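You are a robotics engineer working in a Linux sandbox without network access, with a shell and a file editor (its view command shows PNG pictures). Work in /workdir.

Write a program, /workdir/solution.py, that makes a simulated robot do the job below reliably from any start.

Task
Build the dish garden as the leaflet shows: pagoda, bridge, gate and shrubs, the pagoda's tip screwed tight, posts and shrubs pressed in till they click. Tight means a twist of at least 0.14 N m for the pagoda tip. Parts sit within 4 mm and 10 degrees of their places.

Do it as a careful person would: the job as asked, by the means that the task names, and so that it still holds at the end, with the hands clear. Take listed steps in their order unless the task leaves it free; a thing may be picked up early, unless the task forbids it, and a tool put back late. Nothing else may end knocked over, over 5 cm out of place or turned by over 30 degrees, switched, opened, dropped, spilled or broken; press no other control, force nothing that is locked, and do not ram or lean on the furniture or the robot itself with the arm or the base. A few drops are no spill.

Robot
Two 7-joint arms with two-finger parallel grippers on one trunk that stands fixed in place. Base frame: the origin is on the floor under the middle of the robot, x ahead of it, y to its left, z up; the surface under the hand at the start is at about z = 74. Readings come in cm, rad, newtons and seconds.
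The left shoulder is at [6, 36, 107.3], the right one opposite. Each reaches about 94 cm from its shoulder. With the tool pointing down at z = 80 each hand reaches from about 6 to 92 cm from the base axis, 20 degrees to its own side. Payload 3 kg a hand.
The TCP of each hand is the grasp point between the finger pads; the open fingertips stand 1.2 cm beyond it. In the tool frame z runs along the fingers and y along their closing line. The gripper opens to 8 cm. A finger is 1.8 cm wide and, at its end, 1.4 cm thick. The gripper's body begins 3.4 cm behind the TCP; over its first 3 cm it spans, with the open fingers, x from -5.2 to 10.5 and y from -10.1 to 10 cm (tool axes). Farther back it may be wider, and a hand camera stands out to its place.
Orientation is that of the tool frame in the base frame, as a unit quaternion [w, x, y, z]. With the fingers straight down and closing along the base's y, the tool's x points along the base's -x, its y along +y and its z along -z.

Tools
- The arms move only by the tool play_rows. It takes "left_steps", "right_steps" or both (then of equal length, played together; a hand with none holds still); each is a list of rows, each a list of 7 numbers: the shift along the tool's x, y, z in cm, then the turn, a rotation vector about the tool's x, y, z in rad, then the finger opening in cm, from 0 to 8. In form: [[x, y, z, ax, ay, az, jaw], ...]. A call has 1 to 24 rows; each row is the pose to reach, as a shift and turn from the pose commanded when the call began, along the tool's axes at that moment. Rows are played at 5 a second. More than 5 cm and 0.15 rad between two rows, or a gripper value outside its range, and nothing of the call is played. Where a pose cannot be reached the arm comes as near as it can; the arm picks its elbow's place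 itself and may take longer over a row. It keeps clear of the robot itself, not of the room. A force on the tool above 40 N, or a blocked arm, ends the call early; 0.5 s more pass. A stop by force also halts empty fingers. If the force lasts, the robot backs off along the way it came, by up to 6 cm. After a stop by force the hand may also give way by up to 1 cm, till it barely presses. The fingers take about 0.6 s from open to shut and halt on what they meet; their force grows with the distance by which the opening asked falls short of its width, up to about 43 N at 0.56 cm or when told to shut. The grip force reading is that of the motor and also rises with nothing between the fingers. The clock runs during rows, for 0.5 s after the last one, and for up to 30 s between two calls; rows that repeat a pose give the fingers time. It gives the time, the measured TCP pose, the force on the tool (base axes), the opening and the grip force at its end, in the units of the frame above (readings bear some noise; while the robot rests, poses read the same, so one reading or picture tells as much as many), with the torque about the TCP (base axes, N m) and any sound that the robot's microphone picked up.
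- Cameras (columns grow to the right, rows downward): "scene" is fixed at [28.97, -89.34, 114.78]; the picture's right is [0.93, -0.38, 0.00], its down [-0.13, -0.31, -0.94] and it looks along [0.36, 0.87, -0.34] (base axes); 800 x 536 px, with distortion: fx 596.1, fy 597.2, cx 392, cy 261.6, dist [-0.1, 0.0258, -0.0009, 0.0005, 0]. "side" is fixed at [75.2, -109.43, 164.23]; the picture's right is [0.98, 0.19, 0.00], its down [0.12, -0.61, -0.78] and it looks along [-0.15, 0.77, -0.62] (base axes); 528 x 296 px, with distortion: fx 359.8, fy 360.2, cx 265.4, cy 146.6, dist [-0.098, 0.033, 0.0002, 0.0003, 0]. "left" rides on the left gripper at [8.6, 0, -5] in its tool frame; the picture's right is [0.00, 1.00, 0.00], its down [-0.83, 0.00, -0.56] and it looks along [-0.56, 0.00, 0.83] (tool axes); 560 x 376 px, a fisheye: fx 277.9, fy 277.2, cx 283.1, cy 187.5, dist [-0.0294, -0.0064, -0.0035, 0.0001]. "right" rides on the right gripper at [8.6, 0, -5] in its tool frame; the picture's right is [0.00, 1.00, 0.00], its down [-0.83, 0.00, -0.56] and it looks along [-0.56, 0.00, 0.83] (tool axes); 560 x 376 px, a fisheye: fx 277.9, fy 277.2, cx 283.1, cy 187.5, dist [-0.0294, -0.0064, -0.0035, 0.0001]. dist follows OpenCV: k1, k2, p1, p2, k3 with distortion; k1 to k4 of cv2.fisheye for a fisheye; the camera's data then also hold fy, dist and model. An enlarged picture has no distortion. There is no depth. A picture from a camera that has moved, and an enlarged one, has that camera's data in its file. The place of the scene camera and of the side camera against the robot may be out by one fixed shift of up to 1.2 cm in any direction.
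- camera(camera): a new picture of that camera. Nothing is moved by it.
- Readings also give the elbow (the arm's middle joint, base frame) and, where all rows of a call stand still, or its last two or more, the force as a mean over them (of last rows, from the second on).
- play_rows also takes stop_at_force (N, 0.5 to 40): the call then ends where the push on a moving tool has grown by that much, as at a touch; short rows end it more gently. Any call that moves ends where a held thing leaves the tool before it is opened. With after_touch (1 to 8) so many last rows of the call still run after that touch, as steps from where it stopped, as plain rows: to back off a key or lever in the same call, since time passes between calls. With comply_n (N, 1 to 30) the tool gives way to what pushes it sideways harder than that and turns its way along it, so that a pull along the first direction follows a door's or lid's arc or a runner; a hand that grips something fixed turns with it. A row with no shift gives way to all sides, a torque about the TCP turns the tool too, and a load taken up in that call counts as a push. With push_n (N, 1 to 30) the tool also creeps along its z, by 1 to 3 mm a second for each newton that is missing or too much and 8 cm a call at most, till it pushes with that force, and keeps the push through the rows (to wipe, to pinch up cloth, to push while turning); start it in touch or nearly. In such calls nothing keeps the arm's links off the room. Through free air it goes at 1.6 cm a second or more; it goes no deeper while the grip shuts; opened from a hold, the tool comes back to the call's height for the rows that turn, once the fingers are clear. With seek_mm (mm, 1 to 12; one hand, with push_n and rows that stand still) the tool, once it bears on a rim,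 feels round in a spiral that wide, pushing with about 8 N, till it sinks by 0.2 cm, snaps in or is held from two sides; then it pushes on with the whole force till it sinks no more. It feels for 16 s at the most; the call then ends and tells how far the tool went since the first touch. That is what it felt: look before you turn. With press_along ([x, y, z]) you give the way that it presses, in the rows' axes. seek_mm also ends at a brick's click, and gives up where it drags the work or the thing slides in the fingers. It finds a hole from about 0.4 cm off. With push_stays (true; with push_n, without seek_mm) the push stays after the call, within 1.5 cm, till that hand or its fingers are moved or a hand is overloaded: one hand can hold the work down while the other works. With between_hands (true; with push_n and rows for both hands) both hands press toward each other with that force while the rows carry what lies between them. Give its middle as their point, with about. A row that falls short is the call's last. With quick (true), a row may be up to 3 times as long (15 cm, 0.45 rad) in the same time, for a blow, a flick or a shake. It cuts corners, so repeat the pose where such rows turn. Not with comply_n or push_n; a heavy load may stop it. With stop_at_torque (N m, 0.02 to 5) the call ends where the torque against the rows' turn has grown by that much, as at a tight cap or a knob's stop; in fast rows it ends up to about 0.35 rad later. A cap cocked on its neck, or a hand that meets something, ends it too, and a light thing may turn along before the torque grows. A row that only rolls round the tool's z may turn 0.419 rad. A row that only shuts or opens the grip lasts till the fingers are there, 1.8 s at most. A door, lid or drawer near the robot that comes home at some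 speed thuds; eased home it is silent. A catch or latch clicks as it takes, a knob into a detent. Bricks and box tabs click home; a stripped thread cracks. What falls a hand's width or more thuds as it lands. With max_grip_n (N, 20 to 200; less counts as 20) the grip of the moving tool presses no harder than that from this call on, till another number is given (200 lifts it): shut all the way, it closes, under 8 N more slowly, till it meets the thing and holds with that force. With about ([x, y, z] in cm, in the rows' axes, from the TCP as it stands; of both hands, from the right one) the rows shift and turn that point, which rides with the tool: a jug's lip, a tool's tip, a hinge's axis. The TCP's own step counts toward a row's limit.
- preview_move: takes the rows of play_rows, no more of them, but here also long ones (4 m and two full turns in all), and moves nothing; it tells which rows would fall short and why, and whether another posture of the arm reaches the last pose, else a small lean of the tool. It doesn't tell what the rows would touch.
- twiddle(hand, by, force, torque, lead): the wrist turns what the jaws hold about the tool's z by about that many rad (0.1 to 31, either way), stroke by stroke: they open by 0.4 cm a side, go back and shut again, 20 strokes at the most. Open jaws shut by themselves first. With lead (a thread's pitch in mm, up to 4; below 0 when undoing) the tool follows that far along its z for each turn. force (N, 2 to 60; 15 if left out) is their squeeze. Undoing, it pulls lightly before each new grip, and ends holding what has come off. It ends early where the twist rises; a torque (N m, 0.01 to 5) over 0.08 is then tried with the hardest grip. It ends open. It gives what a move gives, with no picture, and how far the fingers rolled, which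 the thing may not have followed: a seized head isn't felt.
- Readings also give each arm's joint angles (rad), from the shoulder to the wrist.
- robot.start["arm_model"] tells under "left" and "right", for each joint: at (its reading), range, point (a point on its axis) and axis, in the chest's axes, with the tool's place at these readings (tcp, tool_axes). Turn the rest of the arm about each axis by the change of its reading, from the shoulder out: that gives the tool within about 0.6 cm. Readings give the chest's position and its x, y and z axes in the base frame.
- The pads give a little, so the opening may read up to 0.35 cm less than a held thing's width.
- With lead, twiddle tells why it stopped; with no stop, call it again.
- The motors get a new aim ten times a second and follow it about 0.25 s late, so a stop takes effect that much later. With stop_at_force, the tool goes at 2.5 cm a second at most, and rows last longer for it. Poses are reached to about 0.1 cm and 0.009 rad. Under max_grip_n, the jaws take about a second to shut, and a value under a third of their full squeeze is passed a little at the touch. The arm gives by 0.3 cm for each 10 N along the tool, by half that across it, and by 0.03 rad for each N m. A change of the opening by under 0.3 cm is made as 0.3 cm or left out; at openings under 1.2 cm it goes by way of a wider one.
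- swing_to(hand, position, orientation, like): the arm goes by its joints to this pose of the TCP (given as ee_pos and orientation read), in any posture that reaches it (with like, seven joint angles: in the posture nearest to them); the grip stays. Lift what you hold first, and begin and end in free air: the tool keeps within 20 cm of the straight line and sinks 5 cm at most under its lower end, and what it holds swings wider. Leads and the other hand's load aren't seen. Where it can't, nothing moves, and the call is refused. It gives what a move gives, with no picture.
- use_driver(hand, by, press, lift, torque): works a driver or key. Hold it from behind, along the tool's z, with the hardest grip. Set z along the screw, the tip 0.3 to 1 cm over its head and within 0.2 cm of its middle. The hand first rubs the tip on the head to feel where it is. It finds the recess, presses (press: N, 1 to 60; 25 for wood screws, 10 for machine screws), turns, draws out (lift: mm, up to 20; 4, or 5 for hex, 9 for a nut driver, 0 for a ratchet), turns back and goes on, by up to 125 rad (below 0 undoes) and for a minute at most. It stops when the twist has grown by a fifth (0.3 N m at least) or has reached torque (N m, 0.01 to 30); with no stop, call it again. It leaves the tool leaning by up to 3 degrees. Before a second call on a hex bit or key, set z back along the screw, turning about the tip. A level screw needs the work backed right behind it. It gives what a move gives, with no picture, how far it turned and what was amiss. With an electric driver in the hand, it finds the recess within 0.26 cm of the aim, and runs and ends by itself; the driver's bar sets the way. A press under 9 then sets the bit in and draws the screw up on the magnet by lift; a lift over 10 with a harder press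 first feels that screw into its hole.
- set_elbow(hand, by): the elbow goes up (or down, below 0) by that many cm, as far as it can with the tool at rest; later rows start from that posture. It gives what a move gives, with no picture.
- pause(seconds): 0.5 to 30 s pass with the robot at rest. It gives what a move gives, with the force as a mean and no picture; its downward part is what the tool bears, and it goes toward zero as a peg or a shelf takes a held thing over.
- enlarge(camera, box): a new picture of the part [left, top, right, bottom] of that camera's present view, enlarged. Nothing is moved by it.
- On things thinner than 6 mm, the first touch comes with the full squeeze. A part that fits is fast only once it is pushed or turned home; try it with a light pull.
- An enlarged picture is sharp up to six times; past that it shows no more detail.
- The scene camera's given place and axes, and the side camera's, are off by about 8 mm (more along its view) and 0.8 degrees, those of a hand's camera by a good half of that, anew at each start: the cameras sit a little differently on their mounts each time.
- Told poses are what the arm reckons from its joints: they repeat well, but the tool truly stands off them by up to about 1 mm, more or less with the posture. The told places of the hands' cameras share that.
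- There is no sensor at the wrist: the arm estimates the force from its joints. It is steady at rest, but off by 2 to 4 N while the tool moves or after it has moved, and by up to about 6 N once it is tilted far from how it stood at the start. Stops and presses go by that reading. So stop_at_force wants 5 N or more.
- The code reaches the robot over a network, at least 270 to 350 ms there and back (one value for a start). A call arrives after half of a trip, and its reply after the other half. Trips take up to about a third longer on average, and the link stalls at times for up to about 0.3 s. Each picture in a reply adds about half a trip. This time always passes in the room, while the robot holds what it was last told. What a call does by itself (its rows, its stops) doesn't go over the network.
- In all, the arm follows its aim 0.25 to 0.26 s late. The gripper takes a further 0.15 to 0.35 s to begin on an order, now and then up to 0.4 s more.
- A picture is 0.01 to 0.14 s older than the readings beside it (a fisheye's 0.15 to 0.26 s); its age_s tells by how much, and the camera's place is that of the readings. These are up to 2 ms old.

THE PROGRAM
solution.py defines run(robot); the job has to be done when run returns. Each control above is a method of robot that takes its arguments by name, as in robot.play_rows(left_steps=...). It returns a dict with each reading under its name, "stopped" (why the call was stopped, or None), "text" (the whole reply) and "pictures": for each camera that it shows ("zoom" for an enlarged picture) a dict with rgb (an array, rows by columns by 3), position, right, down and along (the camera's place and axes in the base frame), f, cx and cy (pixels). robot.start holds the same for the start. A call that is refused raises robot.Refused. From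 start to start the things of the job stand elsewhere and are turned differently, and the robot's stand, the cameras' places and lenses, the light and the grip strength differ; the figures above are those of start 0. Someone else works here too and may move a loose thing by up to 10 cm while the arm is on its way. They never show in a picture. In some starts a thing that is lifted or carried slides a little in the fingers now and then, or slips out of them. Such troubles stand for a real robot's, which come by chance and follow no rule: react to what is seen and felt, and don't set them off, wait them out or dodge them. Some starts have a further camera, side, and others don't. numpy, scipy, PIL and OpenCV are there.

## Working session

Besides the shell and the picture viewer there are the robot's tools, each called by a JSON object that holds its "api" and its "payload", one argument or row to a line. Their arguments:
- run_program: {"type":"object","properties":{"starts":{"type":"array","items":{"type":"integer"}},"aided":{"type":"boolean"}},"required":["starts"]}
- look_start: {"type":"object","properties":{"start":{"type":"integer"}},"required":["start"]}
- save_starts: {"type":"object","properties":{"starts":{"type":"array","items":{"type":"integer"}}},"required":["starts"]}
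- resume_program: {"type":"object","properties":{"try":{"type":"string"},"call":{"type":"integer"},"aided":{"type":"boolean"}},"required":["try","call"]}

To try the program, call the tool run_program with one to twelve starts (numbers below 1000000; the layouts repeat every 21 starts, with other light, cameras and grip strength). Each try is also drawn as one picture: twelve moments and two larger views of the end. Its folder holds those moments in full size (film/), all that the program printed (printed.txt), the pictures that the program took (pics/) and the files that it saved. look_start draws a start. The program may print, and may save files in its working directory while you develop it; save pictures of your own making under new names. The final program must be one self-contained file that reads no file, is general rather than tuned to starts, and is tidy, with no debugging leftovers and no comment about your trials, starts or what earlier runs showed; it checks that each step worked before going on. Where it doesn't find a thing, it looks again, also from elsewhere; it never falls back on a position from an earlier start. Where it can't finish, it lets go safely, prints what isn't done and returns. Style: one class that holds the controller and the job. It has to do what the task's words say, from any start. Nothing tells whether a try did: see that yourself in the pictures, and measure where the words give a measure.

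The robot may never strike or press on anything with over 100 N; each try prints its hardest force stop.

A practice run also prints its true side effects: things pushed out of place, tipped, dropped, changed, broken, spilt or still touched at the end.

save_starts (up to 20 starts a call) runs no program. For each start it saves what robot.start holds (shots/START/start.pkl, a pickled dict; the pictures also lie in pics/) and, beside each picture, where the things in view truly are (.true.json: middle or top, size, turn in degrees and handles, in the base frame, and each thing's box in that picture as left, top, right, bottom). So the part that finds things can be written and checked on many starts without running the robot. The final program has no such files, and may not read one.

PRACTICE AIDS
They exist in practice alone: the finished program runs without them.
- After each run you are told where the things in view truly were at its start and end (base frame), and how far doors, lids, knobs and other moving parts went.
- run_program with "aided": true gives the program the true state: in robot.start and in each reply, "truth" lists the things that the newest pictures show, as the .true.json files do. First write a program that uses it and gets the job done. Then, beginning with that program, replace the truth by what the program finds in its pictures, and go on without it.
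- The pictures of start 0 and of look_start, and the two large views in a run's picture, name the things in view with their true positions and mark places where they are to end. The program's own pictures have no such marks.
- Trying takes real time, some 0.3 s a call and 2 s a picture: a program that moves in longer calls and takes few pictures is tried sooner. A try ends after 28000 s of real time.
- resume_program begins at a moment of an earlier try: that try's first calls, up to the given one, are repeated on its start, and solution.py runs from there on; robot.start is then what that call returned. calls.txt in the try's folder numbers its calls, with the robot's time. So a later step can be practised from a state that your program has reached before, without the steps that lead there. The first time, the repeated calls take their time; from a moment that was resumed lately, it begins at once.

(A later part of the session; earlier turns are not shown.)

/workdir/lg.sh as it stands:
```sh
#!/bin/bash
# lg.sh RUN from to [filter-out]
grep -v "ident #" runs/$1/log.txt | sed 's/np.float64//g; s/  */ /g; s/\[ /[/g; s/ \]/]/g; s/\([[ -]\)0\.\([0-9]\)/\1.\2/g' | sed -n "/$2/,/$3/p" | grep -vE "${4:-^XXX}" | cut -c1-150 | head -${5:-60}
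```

```bash
cd /workdir && sed -n 1,330p p7_job.py
```

```text
# -------------------------------------------------------------------------------------- job

class Setback(Exception):
    """Something did not go as planned; the job looks again and plans anew."""


def cheapest(plans):
    return min(plans, key=lambda plan: plan.cost, default=SimpleNamespace(cost=np.inf))


class Gardener:
    """The controller of both hands, and the job."""

    def __init__(self, robot):
        self.robot, start = robot, robot.start
        chest = frame(start["chest position"], start["chest axes"])
        self.hands = [SimpleNamespace(name=name, side=side, arm=make_arm(start["arm_model"][name], chest), load=None,
                                      firm=True, jaw=start[name + "_gripper_width"]) for name, side in zip(HANDS, (1, -1))]
        self.clicked = False
        self.read(start)
        for hand in self.hands:
            hand.lens = make_view(start["pictures"][hand.name])
            hand.mount, hand.eye, hand.white = inv(hand.T) @ hand.lens.told, np.eye(4), None
        self.dish = self.rack = self.leaflet = None
        self.wall = 55.0
        self.steps = leaflet_steps()
        self.deck_step = next(step for step in self.steps if step.name == "deck")
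        self.things = [SimpleNamespace(name=step.name, kind=KINDS[step.name], T=None, last=None, fell=False, sure=0.0,
                                       moves=0, fumbles=0, drags=[]) for step in self.steps]
        self.surveyed, self.searched, self.shunned, self.errand = False, False, [], None
        self.chance = np.random.default_rng(0)

    # ---------------------------------------------------------------------------- controls

    def read(self, reply):
        self.reply = reply
        self.clicked |= "snap" in str(reply.get("heard"))
        for hand in self.hands:
            w, *xyz = reply[hand.name + "_orientation"]
            hand.T = pose(reply[hand.name + "_ee_pos"], Rotation.from_quat([*xyz, w]).as_rotvec())
            hand.joints = np.array(reply[hand.name + "_joint angles"])
            hand.width = reply[hand.name + "_gripper_width"]
        for hand in self.hands:
            if hand.load:
                hand.load.T = hand.T @ hand.grasp
                if hand.width < 0.25:
                    thing, hand.load = hand.load, None
                    self.lose(thing, "slipped out of the fingers", fell=True)

    def lose(self, thing, why, fell=False):
        thing.last, thing.T, thing.sure = centre(thing.kind, thing.T), None, 0.0
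        thing.fell |= fell
        self.searched = False
        raise Setback(f"the {thing.name} {why}")

    def call(self, control, **arguments):
        try:
            return getattr(self.robot, control)(**arguments)
        except self.robot.Refused as refusal:
            raise Setback(f"{control} was refused: {refusal}") from None

    def play(self, hand, poses, jaw=None, **options):
        """Move through the poses. Returns whether the last one was reached."""
        hand.jaw = hand.jaw if jaw is None else jaw
        for chunk in (poses[i:i + 24] for i in range(0, len(poses), 24)):
            steps = [inv(hand.T) @ T for T in chunk]
            rows = [[*T[:3, 3].tolist(), *rotvec_of(T).tolist(), float(hand.jaw)] for T in steps]
            self.read(self.call("play_rows", **{hand.name + "_steps": rows}, **options))
            if hand.load and "left the tool" in str(self.reply["stopped"]):
                self.play(hand, [hand.T] * 16)
                raise Setback(f"the {hand.load.name} shifted in the fingers")
            if self.reply["stopped"] or gap(hand.T, chunk[-1]) > 0.8 or twist(hand.T, chunk[-1]) > 1.1:
                return False
        return True

    def go(self, hand, T, step=3.5, jaw=None, **options):
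        return self.play(hand, line(hand.T, T, step) + [T], jaw, **options)

    def approach(self, hand, P):
        """Move gently to P. The force reading is rough, so a stop counts only if it comes twice, and not at the outset."""
        start = hand.T
        for force in (7, 8, 11, 15, 20):
            before = hand.T
            if self.go(hand, P, 0.3, stop_at_force=force) or gap(hand.T, P) < 0.3:
                return True
            if gap(hand.T, before) < 0.3 and gap(hand.T, start) > 0.8:
                break
        return False

    def rise(self, hand, by):
        return self.go(hand, moved(hand.T, Z * by), 1.5)

    def back_off(self, hand):
        """Rise till the fingers, at any opening, or the part in them are clear of everything."""
        boxes = boxes_at(hand.grasp, hand.load.kind.boxes) if hand.load else [box(1.8, 11, -3.5, 1.2)]
        lifts = np.arange(4.0, 18.0)
        room = clearance([moved(hand.T, Z * z) for z in lifts], boxes, self.obstacles(hand.load))
        self.rise(hand, lifts[np.argmax(room > 0.6)])

    def settle(self, hand, T):
        for _ in range(4):
            self.play(hand, line(hand.T, T, 1.0) + [T, T], stop_at_force=14)
            if gap(hand.T, T) < 0.035 or self.reply["stopped"]:
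                break

    def set_jaw(self, hand, jaw, **options):
        self.play(hand, [hand.T] * 2, jaw, **options)

    def other(self, hand):
        return self.hands[hand is self.hands[0]]

    # ----------------------------------------------------------------------------- the room

    def fixtures(self):
        pairs = ((DISH, self.dish), (RACK, self.rack), (LEAFLET, self.leaflet))
        return [(kind, T) for kind, T in pairs if T is not None]

    def thing_boxes(self, *skip):
        return [b for thing in self.things if thing.T is not None and all(thing is not s for s in skip)
                for b in boxes_at(thing.T, thing.kind.boxes)]

    def parts_at(self, kind, T):
        return [thing for thing in self.things if thing.kind is kind and thing.T is not None and gap(thing.T, T) < 1]

    def obstacles(self, *skip):
        room = [box(300, 300, TABLE - 20, TABLE), box(300, 10, TABLE, 170, y=self.wall + 5)]
        return room + [b for kind, T in self.fixtures() for b in boxes_at(T, kind.boxes)] + self.thing_boxes(*skip)

    def arm_boxes(self, hand, T=None):
        """The hand and the forearm as they stand, or as they would at T."""
        joints = [hand.joints] if T is None else natural(hand.arm, [T])[0]
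        return (boxes_at(hand.T if T is None else T, body_boxes() + finger_boxes(hand.width))
                + boxes_at(forearm_poses(hand.arm, np.array(joints))[0], FOREARM))

    def arm_room(self, hand, joints, obstacles, far=3.0):
        """For each posture, the forearm's gap to the obstacles, or the elbow's to the wall, which it may drift toward."""
        elbow = forward(hand.arm, joints)[2][:, 3, 1] + 5 * np.abs(joints[:, 2])
        return np.minimum(clearance(forearm_poses(hand.arm, joints), FOREARM, obstacles, far), 2 * (self.wall - 13 - elbow))

    def floors(self, point, doubt):
        """The levels on which something within doubt of a point may lie."""
        levels = [TABLE]
        for T, half, level in ((self.dish, (15, 10), LAWN), (self.rack, (10.5, 10.2), 1.95)):
            outside = 9.0 if T is None else (np.abs(carry(inv(T), point)[:2]) - half).max()
            levels = [TABLE + level] if outside < -doubt else levels + [TABLE + level] * int(outside < doubt)
        deck = self.deck_step.thing
        on_deck = deck is not None and (np.abs(carry(inv(deck.T), point)[:2]) - (4, 2.5)).max() < doubt
        return levels + [TABLE + LAWN + 2.2] * int(on_deck)

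    def loose(self, name=None):
        return [thing for thing in self.things
                if name in (None, thing.name) and all(step.thing is not thing for step in self.steps)]

    def base(self, step):
        """What the step's part is fitted into: the thing if it is one, its kind and pose, and the part's goal."""
        if step.name != "railing":
            return None, DISH, self.dish, self.dish @ step.seat
        deck = self.deck_step.thing
        return deck, deck.kind, deck.T, deck.T @ inv(self.deck_step.seat) @ step.seat

    def goal(self, step):
        return self.base(step)[3]

    def aim(self, step):
        """The pose in which the part goes in. A far railing uses its slot's play to lean toward the arms."""
        goal = self.goal(step)
        return goal @ turn(X, 3 * np.sign(goal[0, 1]) * (step.name == "railing" and goal[0, 3] > 79.5))

    # ------------------------------------------------------------------------------- moving

    def rate(self, hand, poses, widths, skip, rise):
        """A cost for going down to each tool pose from rise above it; inf where that can't be done."""
        poses, obstacles = np.array(poses), self.obstacles(skip)
        widths = np.broadcast_to(widths, len(poses))
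        keys = np.round(np.c_[poses.reshape(-1, 16), widths] * 40).astype(int)
        _, first, back = np.unique(keys, axis=0, return_index=True, return_inverse=True)
        poses, widths = poses[first], widths[first]
        cost = np.where(poses[:, 2, 2] < 0.1, 0.0, np.inf)
        for lift, width in itertools.product((0, rise / 2, rise), np.unique(widths)):
            index = np.flatnonzero(np.isfinite(cost) & (widths == width))
            if len(index):
                lifted = shift(z=lift) @ poses[index]
                room = np.minimum(clearance(lifted, body_boxes(), obstacles, 1.5) / 1.5,
                                  3 * clearance(lifted, finger_boxes(width + 0.7), obstacles, 0.5))
                cost[index] = np.maximum(cost[index], np.interp(room, (-0.15, 0.1, 1), (8, 0.9, 0), left=np.inf))
        for lift in (0, rise):
            index = np.flatnonzero(np.isfinite(cost))
            if len(index):
                joints, posture = natural(hand.arm, shift(z=lift) @ poses[index])
                room = self.arm_room(hand, joints, obstacles)
                cost[index] += np.where(room > 0, posture / 2 + np.maximum(0, 1.5 - room) / 3, np.inf)
        for name, T in self.shunned:
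            cost += 1.5 * (name == hand.name) * (np.abs((poses - T) * [12, 12, 12, 1]).max((1, 2)) < 2.2)
        return (cost + 0.015 * np.maximum(0, -hand.side * poses[:, 1, 3]))[back.ravel()]

    def find_path(self, hand, start, joints, target, then=(), room=-np.inf):
        """The lowest clear way to the target, which needs room round it and from which the arm can go on through then.

        Returns the path and the joints at its end.
        """
        other = self.arm_boxes(self.other(hand))
        obstacles = self.obstacles(hand.load) + [(B, half, margin + 1.5) for B, half, margin in other]
        boxes = body_boxes() + finger_boxes(hand.width if hand.load else max(hand.jaw, hand.width))
        boxes += boxes_at(hand.grasp, hand.load.kind.boxes) if hand.load else []
        limit = natural(hand.arm, [[target, *then][-1]])[1][0] + 0.7
        ends = clearance([start, target], boxes, obstacles)
        low, top = sorted((start[2, 3], target[2, 3]))
        levels = [low, (low + top) / 2, top] + [top + h for h in (3, 6, 10, 15, 21, 28) if top + h < 116]
        for z in levels if ends[1] > room and clearance([target], boxes, other)[0] > 0.8 else ():
            A, B = (moved(T, Z * max(0, z - T[2, 3])) for T in (start, target))
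            for ease in (1, 0.5, 0.25):
                legs = line(start, A, 3), route(hand.arm, A, B, ease), line(B, target, 3)
                path = [T for leg in legs for T in leg]
                dense = [blend(a, b, s) for a, b in zip([start] + path, path) for s in (1 / 3, 2 / 3, 1)]
                aside = np.array([[np.linalg.norm((T - E)[:2, 3]) + twist(T, E) / 10 for E in (start, target)]
                                  for T in dense])
                if (clearance(dense, boxes, obstacles) < (ends - 0.15 + 0.3 * aside).min(1).clip(max=1.5)).any():
                    continue
                postures, cost = follow(hand.arm, joints, path + list(then))
                if np.isfinite(cost).all() and cost[-1] < limit and self.arm_room(hand, postures, obstacles).min() > 0:
                    return path, postures[len(path) - 1]
        return None, None

    def paths_via(self, hand, waypoints, target, then):
        for waypoint in waypoints:
            first, joints = self.find_path(hand, hand.T, hand.joints, waypoint, room=1.5)
            if first and (second := self.find_path(hand, waypoint, joints, target, then)[0]):
                yield first + second

    def way(self, hand, target, then=()):
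        """A clear path to the target, or None. A part is kept low as long as can be: from high up it would bounce far."""
        path = self.find_path(hand, hand.T, hand.joints, target, then)[0]
        if hand.load and (path is None or max(T[2, 3] for T in path) > 87):
            back = unit((hand.T - target)[:2, 3])
            spots = [target[:2, 3] + back * by for by in (7, 13)] + [(x, hand.side * 22) for x in (60, 50)]
            low = self.paths_via(hand, [pose((*spot, z), rotvec_of(target)) for spot in spots for z in (83, 87)], target, then)
            path = min([*itertools.islice(low, 2)] + [path] * bool(path), default=None,
                       key=lambda poses: sum((T[2, 3] - TABLE) ** 2 for T in poses))
        high = [tool_at((x, hand.side * y, z)) for x, y, z in ((52, 24, 104), (44, 34, 110), (62, 30, 108))]
        return path or next(self.paths_via(hand, high, target, then), None)

    def go_back(self, hand):
        """Take a hand back to its own side, if there is a way. Returns whether it went."""
        sides = min(hand.side * 54, self.wall - 14), hand.side * 38
        paths = (self.way(hand, pose((42, y, 110), rotvec_of(turned))) for turned in (DOWN, hand.T) for y in sides)
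        return any(path and self.play(hand, path) for path in paths)

    def withdraw(self, hand):
        other = self.other(hand)
        for remedy in (lambda: self.raise_elbow(hand), lambda: other.load or self.go_back(other), lambda: self.unwind(hand)):
            if self.go_back(hand):
                return
            remedy()

    def travel(self, hand, target, then=(), jaw=None):
        if gap(hand.T, target) < 0.5 and twist(hand.T, target) < 1 and jaw in (None, hand.jaw):
            return
        hand.jaw = hand.jaw if jaw is None else jaw
        other, path = self.other(hand), self.way(hand, target, then)
        for remedy in (lambda: self.raise_elbow(hand), lambda: other.load or self.withdraw(other),
                       lambda: self.turn_ahead(hand, target), lambda: self.unwind(hand)):
            if path is None:
                remedy()
                path = self.way(hand, target, then)
        if path is None or not self.play(hand, path + [target]):
            self.shunned += [(hand.name, T) for T in [target, *then[-1:]]]
            raise Setback(f"the {hand.name} hand did not get to its place")

    def raise_elbow(self, hand):
        if abs(hand.joints[2]) > 0.3:
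            self.read(self.call("set_elbow", hand=hand.name, by=25))

    def turn_ahead(self, hand, target):
        """Turn the hand as the target wants it, in free air; the elbow drifts aside in a long turn, and is raised again."""
        self.play(hand, self.way(hand, pose((52, hand.side * 20, 106), rotvec_of(target))) or [])
        self.raise_elbow(hand)

    def unwind(self, hand):
        """Bring the arm back into its usual posture, high over its own side of the table."""
        self.rise(hand, max(0.1, 104 - hand.T[2, 3]))
        if hand.T[2, 3] < 92:
            raise Setback(f"the {hand.name} hand can't rise")
        hub = tool_at((50, hand.side * 28, 108))
        *xyz, w = Rotation.from_matrix(hub[:3, :3]).as_quat().tolist()
        self.read(self.call("swing_to", hand=hand.name, position=hub[:3, 3].tolist(), orientation=[w, *xyz],
                            like=natural(hand.arm, [hub])[0][0].tolist()))

    def aimed(self, hand, point, spin, tilt, distance):
        """The tool pose from which the hand's camera looks at a point."""
        T = tool_at((0, 0, 0), spin, tilt)
        return moved(T, point - carry(T @ hand.mount, Z * distance))

    def park(self, hand, work, kind, T):
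        """Take the hand out of the way of the other's work poses, to where it best adds to that one's view of a part at T."""
        other, focus = self.other(hand), T[:3, 3] - Z
        busy = [self.arm_boxes(other, P) for P in work]
        spots = [hand.T] + [self.aimed(hand, focus, hand.side * spin, tilt, distance) for spin in range(-140, 61, 20)
                            for tilt in (8, 30) for distance in (30, 40, 52)]
        joints, posture = natural(hand.arm, spots)
        obstacles = sum(busy, self.obstacles(other.load))
        room = np.minimum(clearance(spots, body_boxes() + finger_boxes(0), obstacles, 6),
                          self.arm_room(hand, joints, obstacles, 6))
        vacant = np.r_[True, clearance(spots[1:], body_boxes() + finger_boxes(0), self.arm_boxes(other), 3) > 2]
        cost = np.where(vacant & (room > 2), (6 - room) / 4 + posture / 3, np.inf)
        solids = [box_solid(*b) for b in self.thing_boxes(*self.parts_at(kind, T), other.load) + busy[-1]]
        known = np.diag([6, 400, 6, 9000, 60, 9000] if kind.long else [16, 16, 16, 130, 130, 130])
        known = known + insight(altered(other.lens, T=work[-1] @ other.mount, screens=solids), kind.shape, T)
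        for k in np.flatnonzero(np.isfinite(cost)):
            eye = spots[k] @ hand.mount
            doubt = np.diag(np.linalg.inv(known + insight(altered(hand.lens, T=eye, screens=solids), kind.shape, T)))
            cost[k] += ((12 + 12 * kind.long) * np.sqrt(doubt @ [1, 1, 0.3, 4, 4, 0])
                        + 3 * (angle(focus - eye[:3, 3], eye[:3, 2]) > 20)
                        + 0.25 * (k > 0) + 0.01 * max(0, 15 - hand.side * spots[k][1, 3]))
        hand.jaw = 0.0
        for k in np.argsort(cost)[:5]:
            path = k and np.isfinite(cost[k]) and self.way(hand, spots[k])
            if (k == 0 and np.isfinite(cost[0])) or (path and self.play(hand, path + [spots[k]])):
                return
        self.withdraw(hand)

    def make_room(self, hand, T):
        """Withdraw the other hand if it is in the way of this one's pose T."""
        if clearance([np.eye(4)], self.arm_boxes(hand, T), self.arm_boxes(self.other(hand)), 7)[0] < 5:
            self.withdraw(self.other(hand))

    def watch(self, hand, point, spin, tilt, distance):
        """Point the hand's camera at a point, if the arm can. Returns whether it did."""
        T = self.aimed(hand, point, spin, tilt, distance)
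        if self.rate(hand, [T], 0.0, None, 2)[0] > 4:
            return False
```

```bash
cd /workdir && cat x_log.py && cat runs/060_start15/printed.txt | head -40 && ./lg.sh 060_start15 "" "XXXX" "^XXX" 120
```

```text
import sys,pickle,time,traceback,copy,os
np.set_printoptions(suppress=True,precision=2,linewidth=220)
_fit,_identify,_refine,_calibrate=fit,identify,refine,calibrate
G=None
_txt=open('text.txt','w');_out=print;_log=open('log.txt','w')
def print(*a):
    _out(*a,file=_log);_log.flush()
    if str(a[0]).startswith(('Trying','Not done','The dish','END','Trace')): _out(*a)
def rv(T): return np.degrees(rotvec_of(T))
def slim(v):
    d={k:x for k,x in vars(v).items() if k not in('rgb','smooth','chart')};d['png']=cv2.imencode('.png',v.rgb)[1];return d
def keep(tag,views,**meta):
    pickle.dump(dict(views=[slim(v) for v in views],**meta),open('k%04d_%s.pk'%(G.n,tag.replace(' ','_')),'wb'))
def kname(kind): return next((n for n,k in KINDS.items() if k is kind),'?')
def identify(view,uv,kind,floors,fallen,trust=0.):
    m,T=_identify(view,uv,kind,floors,fallen,trust)
    if trust: print('    reident',kname(kind),'%.2f'%m,*(() if T is None else (centre(kind,T),'tilt %.0f'%angle(T[:3,2],Z))));return m,T
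    if m>.45: print('    ident #%d'%G.n,kname(kind),'%.2f'%m,centre(kind,T),'tilt %.0f'%angle(T[:3,2],Z))
    if getattr(G,'idn',0)!=G.n or m>G.idm: G.idn,G.idm=G.n,m;keep('id',[view],T=T,kind=kname(kind),uv=uv,merit=m)
    return m,T
def refine(view,kind,T,trust=0.):
    if sys._getframe(1).f_code.co_name=='identify': return _refine(view,kind,T,trust)
    m,P=_refine(view,kind,T,trust);print('    confirm #%d'%G.n,kname(kind),'%.2f'%m,'d',centre(kind,P)-centre(kind,T),'%.1f'%twist(P,T));keep('conf',[view],T=P,T0=T,kind=kname(kind));return m,P
def calibrate(views,S,shape,T):
    D,E=_calibrate(views,S,shape,T);s=np.mean(np.concatenate([find_edges(v,shape,D,.04).found for v in views]));print('calib',len(views),'share %.2f'%s,D[:3,3],'%.2f'%yaw_of(D),[np.r_[e[:3,3],rv(e)] for e in E]);keep('cal',views,T=D,kind='dish');return D,E
class Logged(Gardener):
    def __init__(self,robot):
        global G;G=self;self.n=0;self.truth={};self.all=[];self.t0=time.time();super().__init__(robot)
    def call(self,control,**a):
        self.n+=1;r=super().call(control,**a)
        _txt.write('#%d %s %s\n%s\n'%(self.n,control,{k:v for k,v in a.items() if 'steps' not in k},r['text']));_txt.flush()
        for t in r.get('truth',[]):
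            c=np.array(t['centre']);L=self.truth.setdefault(t['name'],[])
            if any(h.load and h.load.name.split()[-1]==t['name'].split()[-1] and np.linalg.norm(centre(h.load.kind,h.load.T)-c)<3 for h in self.hands): continue
            if not any(np.linalg.norm(c-o)<.19 for o in L):
                if self.n>25: print('    TRUTH #%d'%self.n,t['name'],c,t['yaw'],t['tilt'])
                L.append(c)
        if control not in('camera','enlarge'):
            h=a.get('hand') or ('left' if 'left_steps' in a else 'right')
            if (r['stopped'] and 'changed by as much' not in r['stopped']) or r.get('heard') or control!='play_rows':
                print('      #%d'%self.n,h[0],np.array(r[h+'_ee_pos']),'F',np.array(r[h+'_force']),'w',r[h+'_gripper_width'],'|',(r['stopped'] or '').split('): ')[-1].replace('the force on the tool changed by as much as was','stop')[:48].split(' asked')[0],'|',r.get('heard') or '',*[l for l in r['text'].split('\n') if 'went since' in l or 'rolled' in l])
        return r
    def view_of(self,camera,picture,skip):
        v=super().view_of(camera,picture,skip);v.n=self.n;return v
    def play(self,hand,poses,jaw=None,**o):
        if len(poses):
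            a=clearance(poses,body_boxes()+finger_boxes(hand.width),self.arm_boxes(self.other(hand)));b=clearance(poses,body_boxes(),self.obstacles(hand.load))
            if a.min()<.3 or b.min()<-.1: print('    NEAR #%d'%self.n,hand.name,'arm %.1f body %.1f'%(a.min(),b.min()),poses[np.minimum(a,b).argmin()][:3,3],*[sys._getframe(k).f_code.co_name for k in (1,2,3)])
        ok=super().play(hand,poses,jaw,**o)
        if not ok and not self.reply['stopped'] and 'seek_mm' not in o: print('      LAG #%d'%self.n,hand.name,hand.T[:3,3],'%.2f %.1f'%(gap(hand.T,poses[-1]),twist(hand.T,poses[-1])),hand.joints)
        return ok
    def unwind(self,hand): print('    UNWIND',hand.name,hand.T[:3,3],hand.joints);super().unwind(hand)
    def turn_ahead(self,hand,t): print('    TURN AHEAD',hand.name,hand.T[:3,3],hand.joints);super().turn_ahead(hand,t)
    def survey(self):
        super().survey();f=lambda T:None if T is None else np.r_[T[:2,3],yaw_of(T)]
        print('survey t',self.reply['t'],'dish',f(self.dish),'rack',f(self.rack),'leaflet',f(self.leaflet),'wall',self.wall)
    def find_parts(self):
        super().find_parts();print('  find_parts #%d'%self.n,[(t.name,t.T is not None and round(t.sure,2)) for t in self.doubtful()]);self.dump('parts')
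    def dump(self,tag):
        pickle.dump(dict(last=[t.last for t in self.things],dish=self.dish,rack=self.rack,leaflet=self.leaflet,wall=self.wall,things=[(t.name,t.T,t.fell) for t in self.things],steps=[(next((i for i,t in enumerate(self.things) if t is s.thing),None),s.done) for s in self.steps],
            hands=[dict(T=h.T,joints=h.joints,eye=h.eye,white=h.white,jaw=h.jaw,width=h.width,arm=h.arm,mount=h.mount,firm=h.firm,load=next((i for i,t in enumerate(self.things) if t is h.load),None),grasp=getattr(h,'grasp',None),caught=getattr(h,'caught',None),pictured=getattr(h,'pictured',None)) for h in self.hands]),open('s%04d_%s.pk'%(self.n,tag),'wb'))
    fails=0;laststep=None
    def advance(self,step):
        self.dump('adv')
        if step is not self.laststep: self.laststep=step;self.fails=0;self.advs=0
        self.advs+=1
        if self.fails>=6 or self.advs>22: raise RuntimeError('debug abort at '+step.name)
        try: super().advance(step)
        except Setback: self.fails+=1;raise
    def plan(self,thing,step):
        t0=time.time();p=super().plan(thing,step);held=any(h.load for h in self.hands)
        if getattr(p,'then','')=='rake': Q=self.goal(p.errand);print('== #%d RAKE %s plan %.2f'%(self.n,step.name,p.cost),Q[:3,3],Q[:3,2],p.errand.way,'%.1fs'%(time.time()-t0));return p
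        tl=lambda P:'%.0f/%.0f'%(np.degrees(np.arctan2(-P[2,0],-P[2,2])),np.degrees(np.arctan2(P[0,1],P[1,1])))
        print('  ' if held else '== #%d t%.0f '%(self.n,self.reply['t'])+step.name,'plan %.2f'%p.cost,*((p.hand.name,'w%.1f'%p.grip.width,tl(thing.T@p.grip.approach),p.then,tl(p.T),p.T[:3,3] if p.then!='seat' else '','' if p.grip.firm else 'ROUGH') if np.isfinite(p.cost) else ()),'%.1fs'%(time.time()-t0));return p
    def close_views(self,hand,step,thing,T):
        global best_fit
        out=[];bf=best_fit
        def spy(views,shape,B,*a):
            D=bf(views,shape,B,*a);out.append('%s %.2f %s'%(views[0].name[0],evidence(views,shape,D),(D@inv(B[0])@T-T)[:3,3]));return D
        best_fit=spy
        try: V=super().close_views(hand,step,thing,T)
        finally:
            best_fit=bf;print('    reg',' | '.join(out),'ang %.0f'%angle(*[T[:3,3]-(h.T@h.mount)[:3,3] for h in self.hands]))
        self.V=V;self.B=self.base(step)[2];return V
    def measure_held(self,hand,views):
        T0=hand.load.T;g0=hand.grasp;s=super().measure_held(hand,views);k=hand.load.kind;R=hand.T[:3,:3]
        print('    held #%d'%self.n,s,*['%s %.2f'%(v.name[0],evidence([v],k.shape,hand.load.T)) for v in views],'w',hand.width,'d(tool)',(hand.load.T-T0)[:3,3]@R,rv(hand.grasp@inv(g0)));keep('held',views,T=hand.load.T,T0=T0,kind=hand.load.name,tool=hand.T,B=self.B if views is getattr(self,'V',0) else None);return s
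    def lower(self,hand,P,entry):
        n=self.n;h=super().lower(hand,P,entry);print('    lower left %.2f'%h,(hand.T-P)[:2,3],'calls',self.n-n,'F',np.array(self.reply[hand.name+'_force']));return h
    def seek(self,hand,P,*a):
        h=super().seek(hand,P,*a);print('    seek left %.2f'%h,(hand.T-P)[:2,3]);return h
    def press(self,hand):
        T=hand.T;n=self.n;ok=super().press(hand);print('    press',ok,'calls',self.n-n,(hand.T-T)[:3,3]);return ok
    def inspect(self,hand,step,thing):
        global best_fit
        bf=best_fit;got=[]
        def spy(*a): got.append(bf(*a));return got[-1]
        best_fit=spy
        try: R=super().inspect(hand,step,thing)
        finally: best_fit=bf
        T,goal,k=got[-1],self.goal(step),thing.kind
        print('    check #%d'%self.n,R is not None,'ev %.2f'%evidence(self.V,k.shape,T),'fill',*['%.2f'%filled(v,k,T) for v in self.V],centre(k,T)-centre(k,goal),'%.1f'%twist(T,nearest_alike(k,goal,T)));keep('check',self.V,T=T,T0=goal,kind=thing.name,B=self.B);return R
    def withdraw(self,hand):
        n=self.n;super().withdraw(hand);print('    withdraw',hand.name,self.n-n)
    def lose(self,thing,why,fell=False):
        print('    LOSE #%d'%self.n,thing.name,centre(thing.kind,thing.T));super().lose(thing,why,fell)
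def run(robot):
    g=globals().get('Dropper',Logged)(robot)
    try: g.build()
    except RuntimeError as e: print('Trace',e)
    except Exception: print(traceback.format_exc()[-700:].join(['Trace ','']))
    print('END t',g.reply['t'],'calls',g.n,'real %.0f'%(time.time()-g.t0))
Trying again: the right hand did not get to its place.
Trying again: the small roof was not caught.
Trying again: the right hand did not get to its place.
Trying again: the right hand did not get to its place.
Trying again: the right hand did not get to its place.
Trying again: the right hand did not get to its place.
Trace debug abort at small roof
END t 484.3 calls 174 real 773sed: -e expression #1, char 0: no previous regular expression
```

```bash
cd /workdir && ./lg.sh 060_start15 "survey" "XXXX" "^XXX" 120
```

```text
survey t 57.4 dish [72.56 -5.38 -93.85] rack [75.14 22.32 -89.97] leaflet [85.34 -11.03 -89.55] wall 54.5
 confirm #28 railing .98 d [.03 .22 0.] .1
 confirm #29 railing .99 d [-.02 .22 0.] .2
 confirm #30 post 1.00 d [.08 .2 0.] .0
 confirm #31 post .99 d [.06 .23 0.] .3
 find_parts #66 []
 NEAR #68 right arm 3.0 body -.6 [80.96 -36.7 76.2] go approach shove
 NEAR #69 right arm 3.0 body -2.6 [94.96 -36.83 76.2] shove attempt build
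 TRUTH #70 pagoda plinth [85. -43.8 75.7] -91.0 0
 TRUTH #70 medium roof [81.4 -32.3 74.9] 133.0 0
 TRUTH #70 small roof [93. -36.1 74.8] 166.0 0
 TRUTH #71 pagoda plinth [84.7 -43.8 75.7] -91.0 0
SHOVED small roof
 find_parts #97 []
== #97 t169 small roof plan 11.24 right w5.0 -49/134 rest -45/0 [47.79 -11.73 75.8] ROUGH 19.2s
 #98 r [68. -38.01 105.99] F [2. .3 .3] w .0 | | 
 withdraw left 1
 TURN AHEAD right [67.95 -37.96 106.03] [.55 .27 -.63 1.8 .17 1.12 -.14]
 #102 r [51.95 -19.96 106.02] F [.2 -1.2 1.6] w 7.0 | | 
 UNWIND right [51.95 -19.96 106.02] [1.32 -.62 -1.21 2.75 -.62 -.03 -3.34]
 #104 r [49.99 -28.05 108.03] F [.7 .5 1.1] w 7.0 | | 
Trying again: the right hand did not get to its place.
== #104 t210 small roof plan 12.70 right w5.5 -49/134 rest -45/0 [47.84 -11.65 75.86] ROUGH 14.3s
 confirm #107 small roof .88 d [-.15 -.06 0.] .2
 TRUTH #110 pagoda plinth [84.5 -44. 75.7] -91.0 0
 LOSE #111 small roof [92.97 -36.08 74.85]
Trying again: the small roof was not caught.
 find_parts #136 []
== #136 RAKE small roof plan 13.00 [92.71 -36.11 77.94] [.6 .22 .77] [-7.52 -2.74 0.] 23.4s
== #136 t285 lintel plan 4.76 left w2.0 0/42 hand over 31/90 [52.09 2.9 92.95] 5.1s
 confirm #138 lintel .99 d [.04 .03 0.] .2
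 TRUTH #142 gate lintel [55.1 21.1 78.7] -133.0 0
 held #143 True l .56 w 1.94 d(tool) [-.03 -0. -.02] [-.05 -.27 .3]
 plan 3.90 left w1.9 0/42 hand over 31/90 [52.07 2.91 92.94] 2.8s
 TRUTH #144 gate lintel [52.6 .7 93.5] 180.0 50
 held #147 True l .57 r .49 w 1.94 d(tool) [.02 -.01 -.01] [.01 .42 -.08]
 held #153 True r .58 w 2.0 d(tool) [-.06 .03 .1] [-.13 .41 -.01]
 plan .08 right w2.0 31/-90 seat 22/-20 .0s
 withdraw left 1
 TURN AHEAD right [54.06 -2.91 95.1] [.13 .49 .28 1.8 .66 1.35 -1.27]
 TRUTH #155 gate lintel [55.3 -16.6 96.9] 110.0 40
 TRUTH #156 gate lintel [55. -18.9 103.2] 110.0 40
 #157 r [51.98 -19.98 105.96] F [1. -.2 -.6] w 2.0 | | 
 UNWIND right [51.98 -19.98 105.96] [.81 -.36 -.49 2.57 -.31 .52 .21]
 TRUTH #159 gate lintel [52. -28. 104.2] 90.0 62
 #159 r [50. -28.02 108.01] F [2.1 .6 .2] w 2.0 | | 
Trying again: the right hand did not get to its place.
 plan 1.58 right w2.0 0/-0 seat 22/-20 .0s
 withdraw left 1
 TURN AHEAD right [50.01 -28.03 108.01] [.18 -.31 0. 2.38 0. 1.07 .18]
 UNWIND right [51.97 -19.96 106.01] [.29 -.32 .04 2.58 .04 .5 -.04]
 #164 r [49.98 -28.06 107.97] F [1.8 1.6 -.8] w 2.0 | | 
Trying again: the right hand did not get to its place.
 plan 3.08 right w2.0 -0/0 seat 22/-20 .2s
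 withdraw left 1
 TURN AHEAD right [49.99 -27.96 107.98] [.17 -.31 .01 2.38 0. 1.07 .18]
 UNWIND right [51.95 -19.99 106.01] [.29 -.32 .04 2.58 .05 .49 -.05]
 #169 r [49.97 -28.05 107.96] F [1.7 .5 .2] w 2.0 | | 
Trying again: the right hand did not get to its place.
 plan 4.58 right w2.0 -0/0 seat 22/-20 .2s
 withdraw left 1
 TURN AHEAD right [50.02 -27.99 107.94] [.16 -.31 .02 2.38 .01 1.07 .18]
 UNWIND right [51.96 -19.98 106.07] [.28 -.33 .06 2.58 .05 .49 -.05]
 #174 r [49.99 -28.05 108.02] F [2.9 1.7 -1.2] w 2.0 | | 
Trying again: the right hand did not get to its place.
Trace debug abort at small roof
END t 484.3 calls 174 real 773
```

```bash
cd /workdir && sed -n 560,830p p7_job.py
```

```text
        shows = [evidence([view], kind.shape, found) for view in views]
        if min(shows) < 0.12 or evidence(views, kind.shape, found) < (0.42 if kind.round or kind.colour == "wood" else 0.3):
            far = best_fit(views, kind.shape, slid, (0.25, 0.12, 0.25, sway, 5, sway), 0.3, axes)
            if evidence(views, kind.shape, far) > max(0.25, evidence(views, kind.shape, found) + 0.1):
                found = far
        shown = evidence(views, kind.shape, found) > 0.12
        if shown:
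            hand.load.T = nearest_alike(kind, found, T) if kind.round else found
            hand.grasp, hand.pictured = inv(hand.T) @ hand.load.T, inv(tool) @ hand.load.T
        return shown

    # ----------------------------------------------------------------------------- planning

    def seatings(self, hand, thing, step, grips):
        """For each grip, the cost of seating the part with it and the goal pose that is best for it."""
        goals = alike(thing.kind, self.aim(step))
        poses = [Q @ grip.pose for grip in grips for Q in goals]
        widths = np.repeat([grip.width for grip in grips], len(goals))
        blind = (poses @ hand.mount)[:, 2, 3] < goals[0][2, 3] + step.entry
        cost = (self.rate(hand, poses, widths, thing, step.entry + 1.5) + 1.2 * blind).reshape(len(grips), -1)
        return np.where([grip.firm for grip in grips], cost.min(1), np.inf), [goals[k] for k in cost.argmin(1)]

    def free_spots(self, thing, count):
        spots = np.array([shift(x, y, TABLE) for x in range(38, 80, 3) for y in range(-45, 46, 3)])
        room = clearance(spots, [box(0, 0, 2, 2)], self.obstacles(thing)[1:], 13)
        between = (thing.T[:2, 3] + self.dish[:2, 3]) / 2
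        score = np.where(room > thing.kind.radius + 1.5,
                         0.6 * room - 0.1 * np.linalg.norm(spots[:, :2, 3] - between, axis=1), -np.inf)
        chosen = []
        for k in np.argsort(-score):
            if np.isfinite(score[k]) and len(chosen) < count and all(gap(spots[k], S) > 9 for S in chosen):
                chosen.append(spots[k])
        return chosen

    def resting_places(self, thing, step):
        """Places on the table for a change of grip, each with the cost of finishing the step from there."""
        rest = resting(thing.kind, thing.kind.rests[0])
        places = [S @ turn(Z, yaw) for S in self.free_spots(thing, 8) for yaw in range(0, 360, 30)]
        grips, onward = firm_grips(thing.kind, rest, 0.0), np.full(len(places), 12.0)
        for hand in self.hands:
            cost = self.seatings(hand, thing, step, grips)[0] + [grip.cost for grip in grips]
            for k in np.argsort(cost)[:6]:
                if np.isfinite(cost[k]) and places:
                    poses = [S @ rest @ grips[k].pose for S in places]
                    onward = np.minimum(onward, cost[k] + self.rate(hand, poses, grips[k].width, thing, 5))
        return places, onward

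    def plan_seat(self, thing, step, hand, grips, cost):
        onward, goals = self.seatings(hand, thing, step, grips)
        k = np.argmin(cost + onward)
        yield SimpleNamespace(cost=cost[k] + onward[k], hand=hand, grip=grips[k], then="seat", T=goals[k] @ grips[k].pose)

    def plan_rest(self, thing, step, hand, grips, cost):
        places, onward = self.resting_places(thing, step)
        for k in np.argsort(cost)[:10] if places else ():
            poses, tidy = set_down_poses(thing.kind, grips[k])
            for P in poses:
                total = (2 + thing.moves + cost[k] + (onward if tidy else 12 + onward / 10)
                         + self.rate(hand, [S @ P for S in places], grips[k].width, thing, 5))
                yield SimpleNamespace(cost=total.min(), hand=hand, grip=grips[k], then="rest", T=places[total.argmin()] @ P)

    def plan_hand_over(self, thing, step, hand, grips, cost):
        taker, pairs = self.other(hand), []
        takes = end_grips() if step is self.errand else firm_grips(thing.kind, UPRIGHT, -9.0)
        onward = np.minimum(self.seatings(taker, thing, step, takes)[0], 5) + [take.cost for take in takes]
        poses, widths = np.array([take.pose for take in takes]), np.array([take.width for take in takes])
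        for grip, start in zip(grips, cost):
            own = boxes_at(grip.pose, body_boxes() + finger_boxes(grip.width) + finger_boxes(grip.width + 1))
            for width in np.unique(widths) if grip.firm else ():
                index = np.flatnonzero(widths == width)
                room = np.minimum(clearance(poses[index], body_boxes(), own, 3) / 3,
                                  2 * clearance(poses[index], finger_boxes(width) + finger_boxes(width + 1.2), own, 0.5))
                pairs += [(start + onward[k] + 3 * (1 - r), grip, takes[k]) for k, r in zip(index, room) if r > 0.2]
        spots = ((46, 0, 92), (53, 0, 94), (52, 0, 100), (44, 0, 104))
        for start, grip, take in sorted(pairs, key=lambda pair: pair[0])[:8]:
            places = meeting_poses(*(grip.pose, take.pose)[::hand.side], spots)
            total = (2.9 + thing.moves + start + 0.03 * (np.array(places)[:, 2, 3] - 92)
                     + sum(self.rate(h, [T @ g.pose for T in places], g.width, thing, 2)
                           for h, g in ((hand, grip), (taker, take))))
            yield SimpleNamespace(cost=total.min(), hand=hand, grip=grip, then="hand over", take=take,
                                  T=places[total.argmin()] @ grip.pose)

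    def drag_ways(self, thing):
        """The shifts that a part is free to make along its floor, each with a cost for how it then lies."""
        kind, middle, level = thing.kind, centre(thing.kind, thing.T), lowest(thing.kind, thing.T)
        walls = [b for b in self.obstacles(thing) if box_top(*b) > level + 0.2]
        low, grips = moved(thing.T, -Z * 0.4), firm_grips(kind, thing.T, level)
        least = min(0.2, clearance([low], kind.boxes, walls)[0]) - 0.1
        for heading, length in itertools.product(range(0, 360, 8), (2, 3, 5, 8, 12, 17, 23)):
            way = turn(Z, heading)[:3, 0] * length
            room = clearance([moved(low, way * share) for share in np.arange(1, length + 1) / length], kind.boxes, walls)
            if room.min() > least and self.floors(middle + way, 1.5) == self.floors(middle, 0.0):
                poses, widths = [moved(thing.T @ grip.pose, way) for grip in grips], [grip.width for grip in grips]
                hold = min([8] + [self.rate(hand, poses, widths, thing, 5).min() for hand in self.hands if grips])
                tried = sum(angle(way, other) < 25 for other in thing.drags)
                yield way, hold - room[-1] + 0.03 * length + 0.1 * way[0] / length + 3 * tried

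    def plan_drag(self, thing):
        """Plans to slide a part that the jaws can't get hold of to where they can."""
        top = np.r_[centre(thing.kind, thing.T)[:2], carry(thing.T, thing.kind.hull)[:, 2].max()]
        poses = [pressing(top, spin, tilt) for spin in range(-180, 180, 20) for tilt in (0, 20, -20, -40)]
        for (way, score), hand in itertools.product(sorted(self.drag_ways(thing), key=lambda w: w[1])[:12], self.hands):
            along = [moved(P, way * share) for share in (0, 1 / 3, 2 / 3, 1) for P in poses]
            cost = self.rate(hand, along, 0.0, thing, 4).reshape(4, -1).mean(0) + [2 + 2 * P[2, 2] for P in poses]
            sunk = [moved(P, way * share - Z) for share in np.linspace(0, 1, 13) for P in poses]
            cost[clearance(sunk, body_boxes(), self.obstacles(thing), 1).reshape(13, -1).min(0) < 0.2] = np.inf
            P = poses[cost.argmin()]
            yield SimpleNamespace(cost=18 - 8 * thing.fumbles + score + cost.min(), hand=hand,
                                  grip=make_grip(inv(thing.T) @ P, 0.0), then="drag", T=moved(P, way))

    def plan_rake(self, thing):
        """Plans for an errand in which the lintel, held by its end, is to pull a far part nearer."""
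        hand, grips, lintel = self.hands[int(thing.T[1, 3] < 0)], end_grips(), self.things[-1]
        home = (hand.arm.shoulder - centre(thing.kind, thing.T)) * [1, 1, 0]
        ways = [(way, score) for way, score in self.drag_ways(thing) if angle(way, home) < 45 and 4 < way @ unit(way) < 13]
        for (way, score), slope, depth in itertools.product(sorted(ways, key=lambda w: w[1])[:15], (28, 40), (0.35, 0.65)):
            stroke = [moved(hooking(thing.kind, thing.T, way, slope, depth), way * share) for share in (0, 0.5, 1)]
            cost = self.rate(hand, [Q @ grip.pose for Q in stroke for grip in grips], 2.0, lintel, 4).reshape(3, -1).max(0)
            touches = clearance(stroke, lintel.kind.boxes, self.obstacles(thing, lintel)).min() < 0.15
            errand = altered(self.steps[-1], seat=inv(self.dish) @ stroke[0], entry=2.5, tried_seat=True,
                             part=thing, found=thing.T, way=way)
            yield SimpleNamespace(cost=26 - 8 * thing.fumbles + score - 4 * depth + 5 * touches + cost.min(),
                                  then="rake", errand=errand)

    def usable(self, hand, thing, grips):
        """The hand, those of the grips that it can take on the part, and their costs."""
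        cost = self.rate(hand, [thing.T @ g.approach for g in grips], [g.width for g in grips], thing, 5) if grips else []
        index = np.flatnonzero(np.isfinite(cost))
        return hand, [grips[k] for k in index], np.array([cost[k] + grips[k].cost for k in index])

    def starts(self, thing):
        """The hand that holds a part, or those that can take it firmly, each with its grips and their costs."""
        for hand in self.hands:
            if hand.load is thing:
                return [(hand, [make_grip(inv(hand.grasp), hand.width, firm=hand.firm)], np.zeros(1))]
        kind = thing.kind
        grips = firm_grips(kind, thing.T, lowest(kind, thing.T)) if thing.sure > 0.5 or not kind.leafy else []
        grips += leaning_grips(grips) if kind.long else []
        return [start for start in (self.usable(hand, thing, grips) for hand in self.hands) if start[1]]

    def rough_start(self, hand, thing):
        """A start with rough grips: they are drawn by chance, and the best ones are varied to find better."""
        grips, cost, others = [], [], self.obstacles(thing)
        for count in range(9):
            if grips and count > 1:
                poses = np.array([thing.T @ grips[k].approach @ pose(*self.chance.normal(size=(2, 3)) * [[0.25], [0.06]])
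                                  for k in self.chance.choice(np.argsort(cost)[:12], 300)])
            else:
                poses = chance_poses(thing.kind, thing.T, self.chance)
            more = [grip for grip in rough_grips(thing.kind, thing.T, hand.arm, poses)
                    if clearance([thing.T @ grip.approach], [box(1.8, grip.width, -1.4, 1.1)], others)[0] > 0]
            _, more, costs = self.usable(hand, thing, more)
            grips, cost = grips + more, np.r_[cost, costs]
        return hand, grips, cost

    def plan(self, thing, step):
        """The best way on with a part: how to hold it, and whether to seat it, lay it down, hand it over or drag it."""
        starts, plans = self.starts(thing), []
        for planner, least in ((self.plan_seat, 0), (self.plan_rest, 2.5), (self.plan_hand_over, 6)):
            if cheapest(plans).cost > least:
                plans += [plan for start in starts for plan in planner(thing, step, *start)]
        held = any(hand.load for hand in self.hands)
        if cheapest(plans).cost > 9 and not held:
            starts = [self.rough_start(hand, thing) for hand in self.hands]
            plans += [plan for start in starts if start[1] for plan in self.plan_rest(thing, step, *start)]
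        if cheapest(plans).cost > 15 - 8 * thing.fumbles and not held:
            plans += self.plan_drag(thing)
            plans += self.plan_rake(thing) if centre(thing.kind, thing.T)[0] > 88 and thing.name != "lintel" else []
        return cheapest(plans)

    # ----------------------------------------------------------------------------- handling

    def opening(self, T, width, thing):
        """How far the jaws can open round a part at the tool pose T."""
        obstacles = self.obstacles(thing)[1:]
        return min(8.0, next((width + more for more in (2.0, 1.5, 1.1)
                              if clearance([T], finger_boxes(width + more), obstacles)[0] > 0.1), width + 0.7))

    def pick(self, hand, thing, grip):
        kind, planned = thing.kind, thing.T @ grip.approach
        jaw = self.opening(planned, grip.width, thing)
        above = moved(planned, Z * 5)
        self.travel(hand, above, line(above, planned), jaw)
        if not self.confirm(hand, thing):
            self.lose(thing, "is no longer where it was")
        P = nearest_alike(kind, thing.T, planned @ inv(grip.approach)) @ grip.approach
        off = gap(P, planned) + twist(P, planned) / 12
        if off > 4 or (off > 0.5 and self.rate(hand, [P], grip.width, thing, 5)[0] > 4):
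            raise Setback(f"the {thing.name} needs another grip")
        self.go(hand, moved(P, Z * 4), jaw=self.opening(P, grip.width, thing))
        if self.approach(hand, P) and self.close_on(hand, thing, grip):
            self.back_off(hand)
            self.measure_held(hand, [self.zoom(hand, centre(kind, thing.T), kind.radius + 1, thing)])
        else:
            self.back_off(hand)
            self.shunned.append((hand.name, planned))
            thing.fumbles += 1
            self.lose(thing, "was not caught", fell=True)

    def close_on(self, hand, thing, grip):
        """Shut the jaws on a part. Returns whether they hold it as meant; if not, they open again."""
        jaw, slack = hand.jaw, 1.1 if thing.kind.leafy else 0.3
        self.set_jaw(hand, 0.0, max_grip_n=thing.kind.squeeze)
        if hand.width < 0.3 or (grip.firm and abs(hand.width - grip.width) > slack):
            self.set_jaw(hand, jaw)
            return False
        hand.load, hand.firm, hand.grasp = thing, grip.firm, inv(hand.T) @ thing.T @ grip.approach @ inv(grip.pose)
        hand.caught = hand.pictured = hand.grasp = shift(y=-(hand.grasp @ grip.pose)[1, 3]) @ hand.grasp
        thing.fumbles = 0
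        return True

    def drag(self, hand, thing, P, end):
        """Press on a part with shut fingers at P and slide it along to end, unless they sink onto what it lies on."""
        above, way = moved(P, Z * 4), (end - P)[:3, 3]
        self.travel(hand, above, line(above, P), 0.0)
        self.approach(hand, moved(P, Z * 0.1))
        start, legs = hand.T, int(np.linalg.norm(way) / 4) + 1
        for _ in range(legs):
            self.play(hand, [moved(hand.T, way / legs * share) for share in np.linspace(-0.8, 1, 10).clip(0)], push_n=7,
                      press_along=(-start[2, :3]).tolist())
            tips = hand.T[2, 3] - fingertip_drop(hand.T, 0.0)
            sunk = P[2, 3] - hand.T[2, 3]
            if sunk > 1.2 or (sunk > 0.3 and min(abs(tips - level) for level in self.floors(hand.T[:3, 3], 1.5)) < 0.2):
                break
        self.note_slide(thing, thing.T, hand.T - start, way)
        self.back_off(hand)
        if not self.confirm(hand, thing):
            self.lose(thing, "did not follow the fingers")

    def rake(self, hand, errand, P):
        """Put the lintel's end down behind the errand's part and pull; then pass it back, so that it can be laid flat."""
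        above, thing, lintel = moved(P, Z * 4), errand.part, hand.load
        self.travel(hand, above, line(above, P))
        self.errand, self.searched = None, False
        self.approach(hand, P)
        self.go(hand, moved(hand.T, errand.way), 0.4, stop_at_force=14)
        self.note_slide(thing, errand.found, hand.T - P, errand.way)
        thing.last, thing.sure = centre(thing.kind, thing.T), 0.0
        self.back_off(hand)
        plan = cheapest(self.plan_hand_over(lintel, self.steps[-1], *self.starts(lintel)[0]))
        if np.isfinite(plan.cost):
            self.make_room(hand, plan.T)
            self.hand_over(hand, plan.T, plan.take)

    def note_slide(self, thing, start, motion, way):
        thing.T, thing.fell, thing.fumbles = moved(start, motion[:3, 3] * [1, 1, 0]), True, 0
        thing.drags.append(way)

    def hand_over(self, giver, P, take):
        taker, thing, back = self.other(giver), giver.load, shift(z=-7)
        self.travel(giver, P, line(P, P @ back))
        P = thing.T @ take.pose
        self.travel(taker, P @ back, line(P @ back, P), take.width + 1.2)
        point, radius = centre(thing.kind, thing.T), thing.kind.radius + 1
        self.measure_held(giver, [self.zoom(hand, point, radius, thing) for hand in self.hands])
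        planned, P = P, thing.T @ take.pose
        if gap(P, planned) + twist(P, planned) / 12 > 2.5:
            self.go(taker, taker.T @ back, 1.5)
            raise Setback(f"the {thing.name} has turned in the fingers")
        self.go(taker, P @ shift(z=-5))
        if not (self.approach(taker, P) and self.close_on(taker, thing, take)):
            self.go(taker, taker.T @ back, 1.5)
            self.shunned.append((giver.name, giver.T))
            raise Setback(f"the {thing.name} was not handed over")
        giver.load, thing.moves = None, thing.moves + 1
        self.set_jaw(giver, giver.width + 1.0)
        self.go(giver, giver.T @ back, 1.0)
        self.measure_held(taker, [self.zoom(taker, point, radius, thing)])

    def release(self, hand):
        """Let go and back off. Where the jaws open at a slant, the hand rises as much as the lower finger sinks."""
```

```bash
cd /workdir && sed -n 985,1106p p7_job.py
```

```text
        self.settle(hand, moved(P, Z * 2))
        self.approach(hand, P)
        for _ in range(4):
            self.read(self.call("twiddle", hand=hand.name, by=25, force=15, torque=0.19, lead=1.0))
            tight = "rose to the torque" in self.reply["text"]
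            if tight:
                break
        self.set_jaw(hand, 4.5)
        self.back_off(hand)
        if not tight:
            raise Setback("the tip does not get tight")
        return hand

    # ------------------------------------------------------------------------------ the job

    def review(self):
        """Have the bridge looked at again: it only lies in its place, and a jolt can lift it."""
        for step in self.steps:
            step.done &= step.name not in ("deck", "railing")

    def recover(self, step):
        """Look for the missing parts; one that was lost right over its seat may have dropped into it."""
        goal = self.goal(step)
        for thing in self.loose(step.name):
            if thing.T is None and thing.last is not None and np.linalg.norm((thing.last - goal[:3, 3])[:2]) < 1.5:
                if not step.tried_seat:
                    step.thing, step.hand, step.tried_seat, thing.T = thing, self.hands[int(goal[1, 3] < 0)], True, goal
                    return
        if self.rack is not None and any(thing.T is None for name, _ in RACK_PLACES for thing in self.loose(name)):
            self.find_rack_parts()
        self.find_parts()
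        self.searched = True

    def finish(self, step):
        """Make sure that a part sits, and make it fast if it is to be."""
        self.check(step.hand, step)
        if step.name == "tip":
            self.check(self.tighten(step), step)
        for _ in range(2):
            if step.clicks and not step.clicked:
                self.check(self.push_home(step), step)
        step.done = True
        if step.clicks and all(other.done for other in self.steps if other.clicks):
            self.review()

    def advance(self, step):
        """One more move toward the end of a step."""
        step, held = self.errand or step, [hand.load for hand in self.hands if hand.load]
        if not self.surveyed:
            return self.survey()
        if step.thing:
            return self.finish(step)
        if held and held[0].name != step.name:
            return self.put_down()
        if not held and not (self.searched and any(thing.T is not None for thing in self.loose(step.name))):
            self.recover(step)
            if step.thing:
                return
        things = held or [thing for thing in self.loose(step.name) if thing.T is not None]
        plans = [(self.plan(thing, step), thing) for thing in things]
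        plan, thing = min(plans, key=lambda p: p[0].cost, default=(None, None))
        if plan is None or not np.isfinite(plan.cost):
            self.surveyed, self.searched, self.errand = bool(plans), False, None
            for thing in things or self.loose():
                thing.sure, thing.fell = 0.0, True
            raise Setback(f"the {step.name} can't be " + ("reached" if plans else "found"))
        if plan.then == "rake":
            self.errand = plan.errand
            return
        hand, lift = plan.hand, Z * (step.entry + 1.5)
        work = [moved(thing.T @ plan.grip.approach, Z * z) for z in (0, 6)] * (not held) + [plan.T]
        if plan.then == "seat":
            self.park(self.other(hand), work + [moved(plan.T, lift)], thing.kind, moved(self.goal(step), lift))
        for T in work * (plan.then != "seat"):
            self.make_room(hand, T)
        if plan.then == "drag":
            self.drag(hand, thing, work[0], plan.T)
        elif not held:
            self.pick(hand, thing, plan.grip)
        elif plan.then == "seat":
            (self.rake if step is self.errand else self.seat)(hand, step, plan.T)
        elif plan.then == "rest":
            self.lay_down(hand, plan.T)
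        else:
            self.hand_over(hand, plan.T, plan.take)

    def put_down(self):
        """Lay whatever is held on a free spot of the table."""
        for hand in self.hands:
            if hand.load:
                step = next(step for step in self.steps if step.name == hand.load.name)
                plan = cheapest(self.plan_rest(hand.load, step, *self.starts(hand.load)[0]))
                if not np.isfinite(plan.cost):
                    raise Setback(f"there is no room to lay down the {step.name}")
                self.make_room(hand, plan.T)
                self.lay_down(hand, plan.T)

    def clear_hands(self):
        self.put_down()
        for hand in self.hands:
            self.withdraw(hand)

    def attempt(self, action, *arguments):
        try:
            action(*arguments)
            return True
        except Setback as setback:
            print(f"Trying again: {setback}.")
            return False

    def build(self):
        while (step := next((step for step in self.steps if not step.done), None)) and step.tries < 30:
            step.tries += 1
            self.attempt(self.advance, step)
        any(self.attempt(self.clear_hands) for _ in range(3))
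        left = [step.name if not step.done else f"the click of a {step.name}" for step in self.steps
                if not step.done or step.clicks > step.clicked]
        print("Not done: " + ", ".join(left) if left else "The dish garden is built.")


def run(robot):
    Gardener(robot).build()
```

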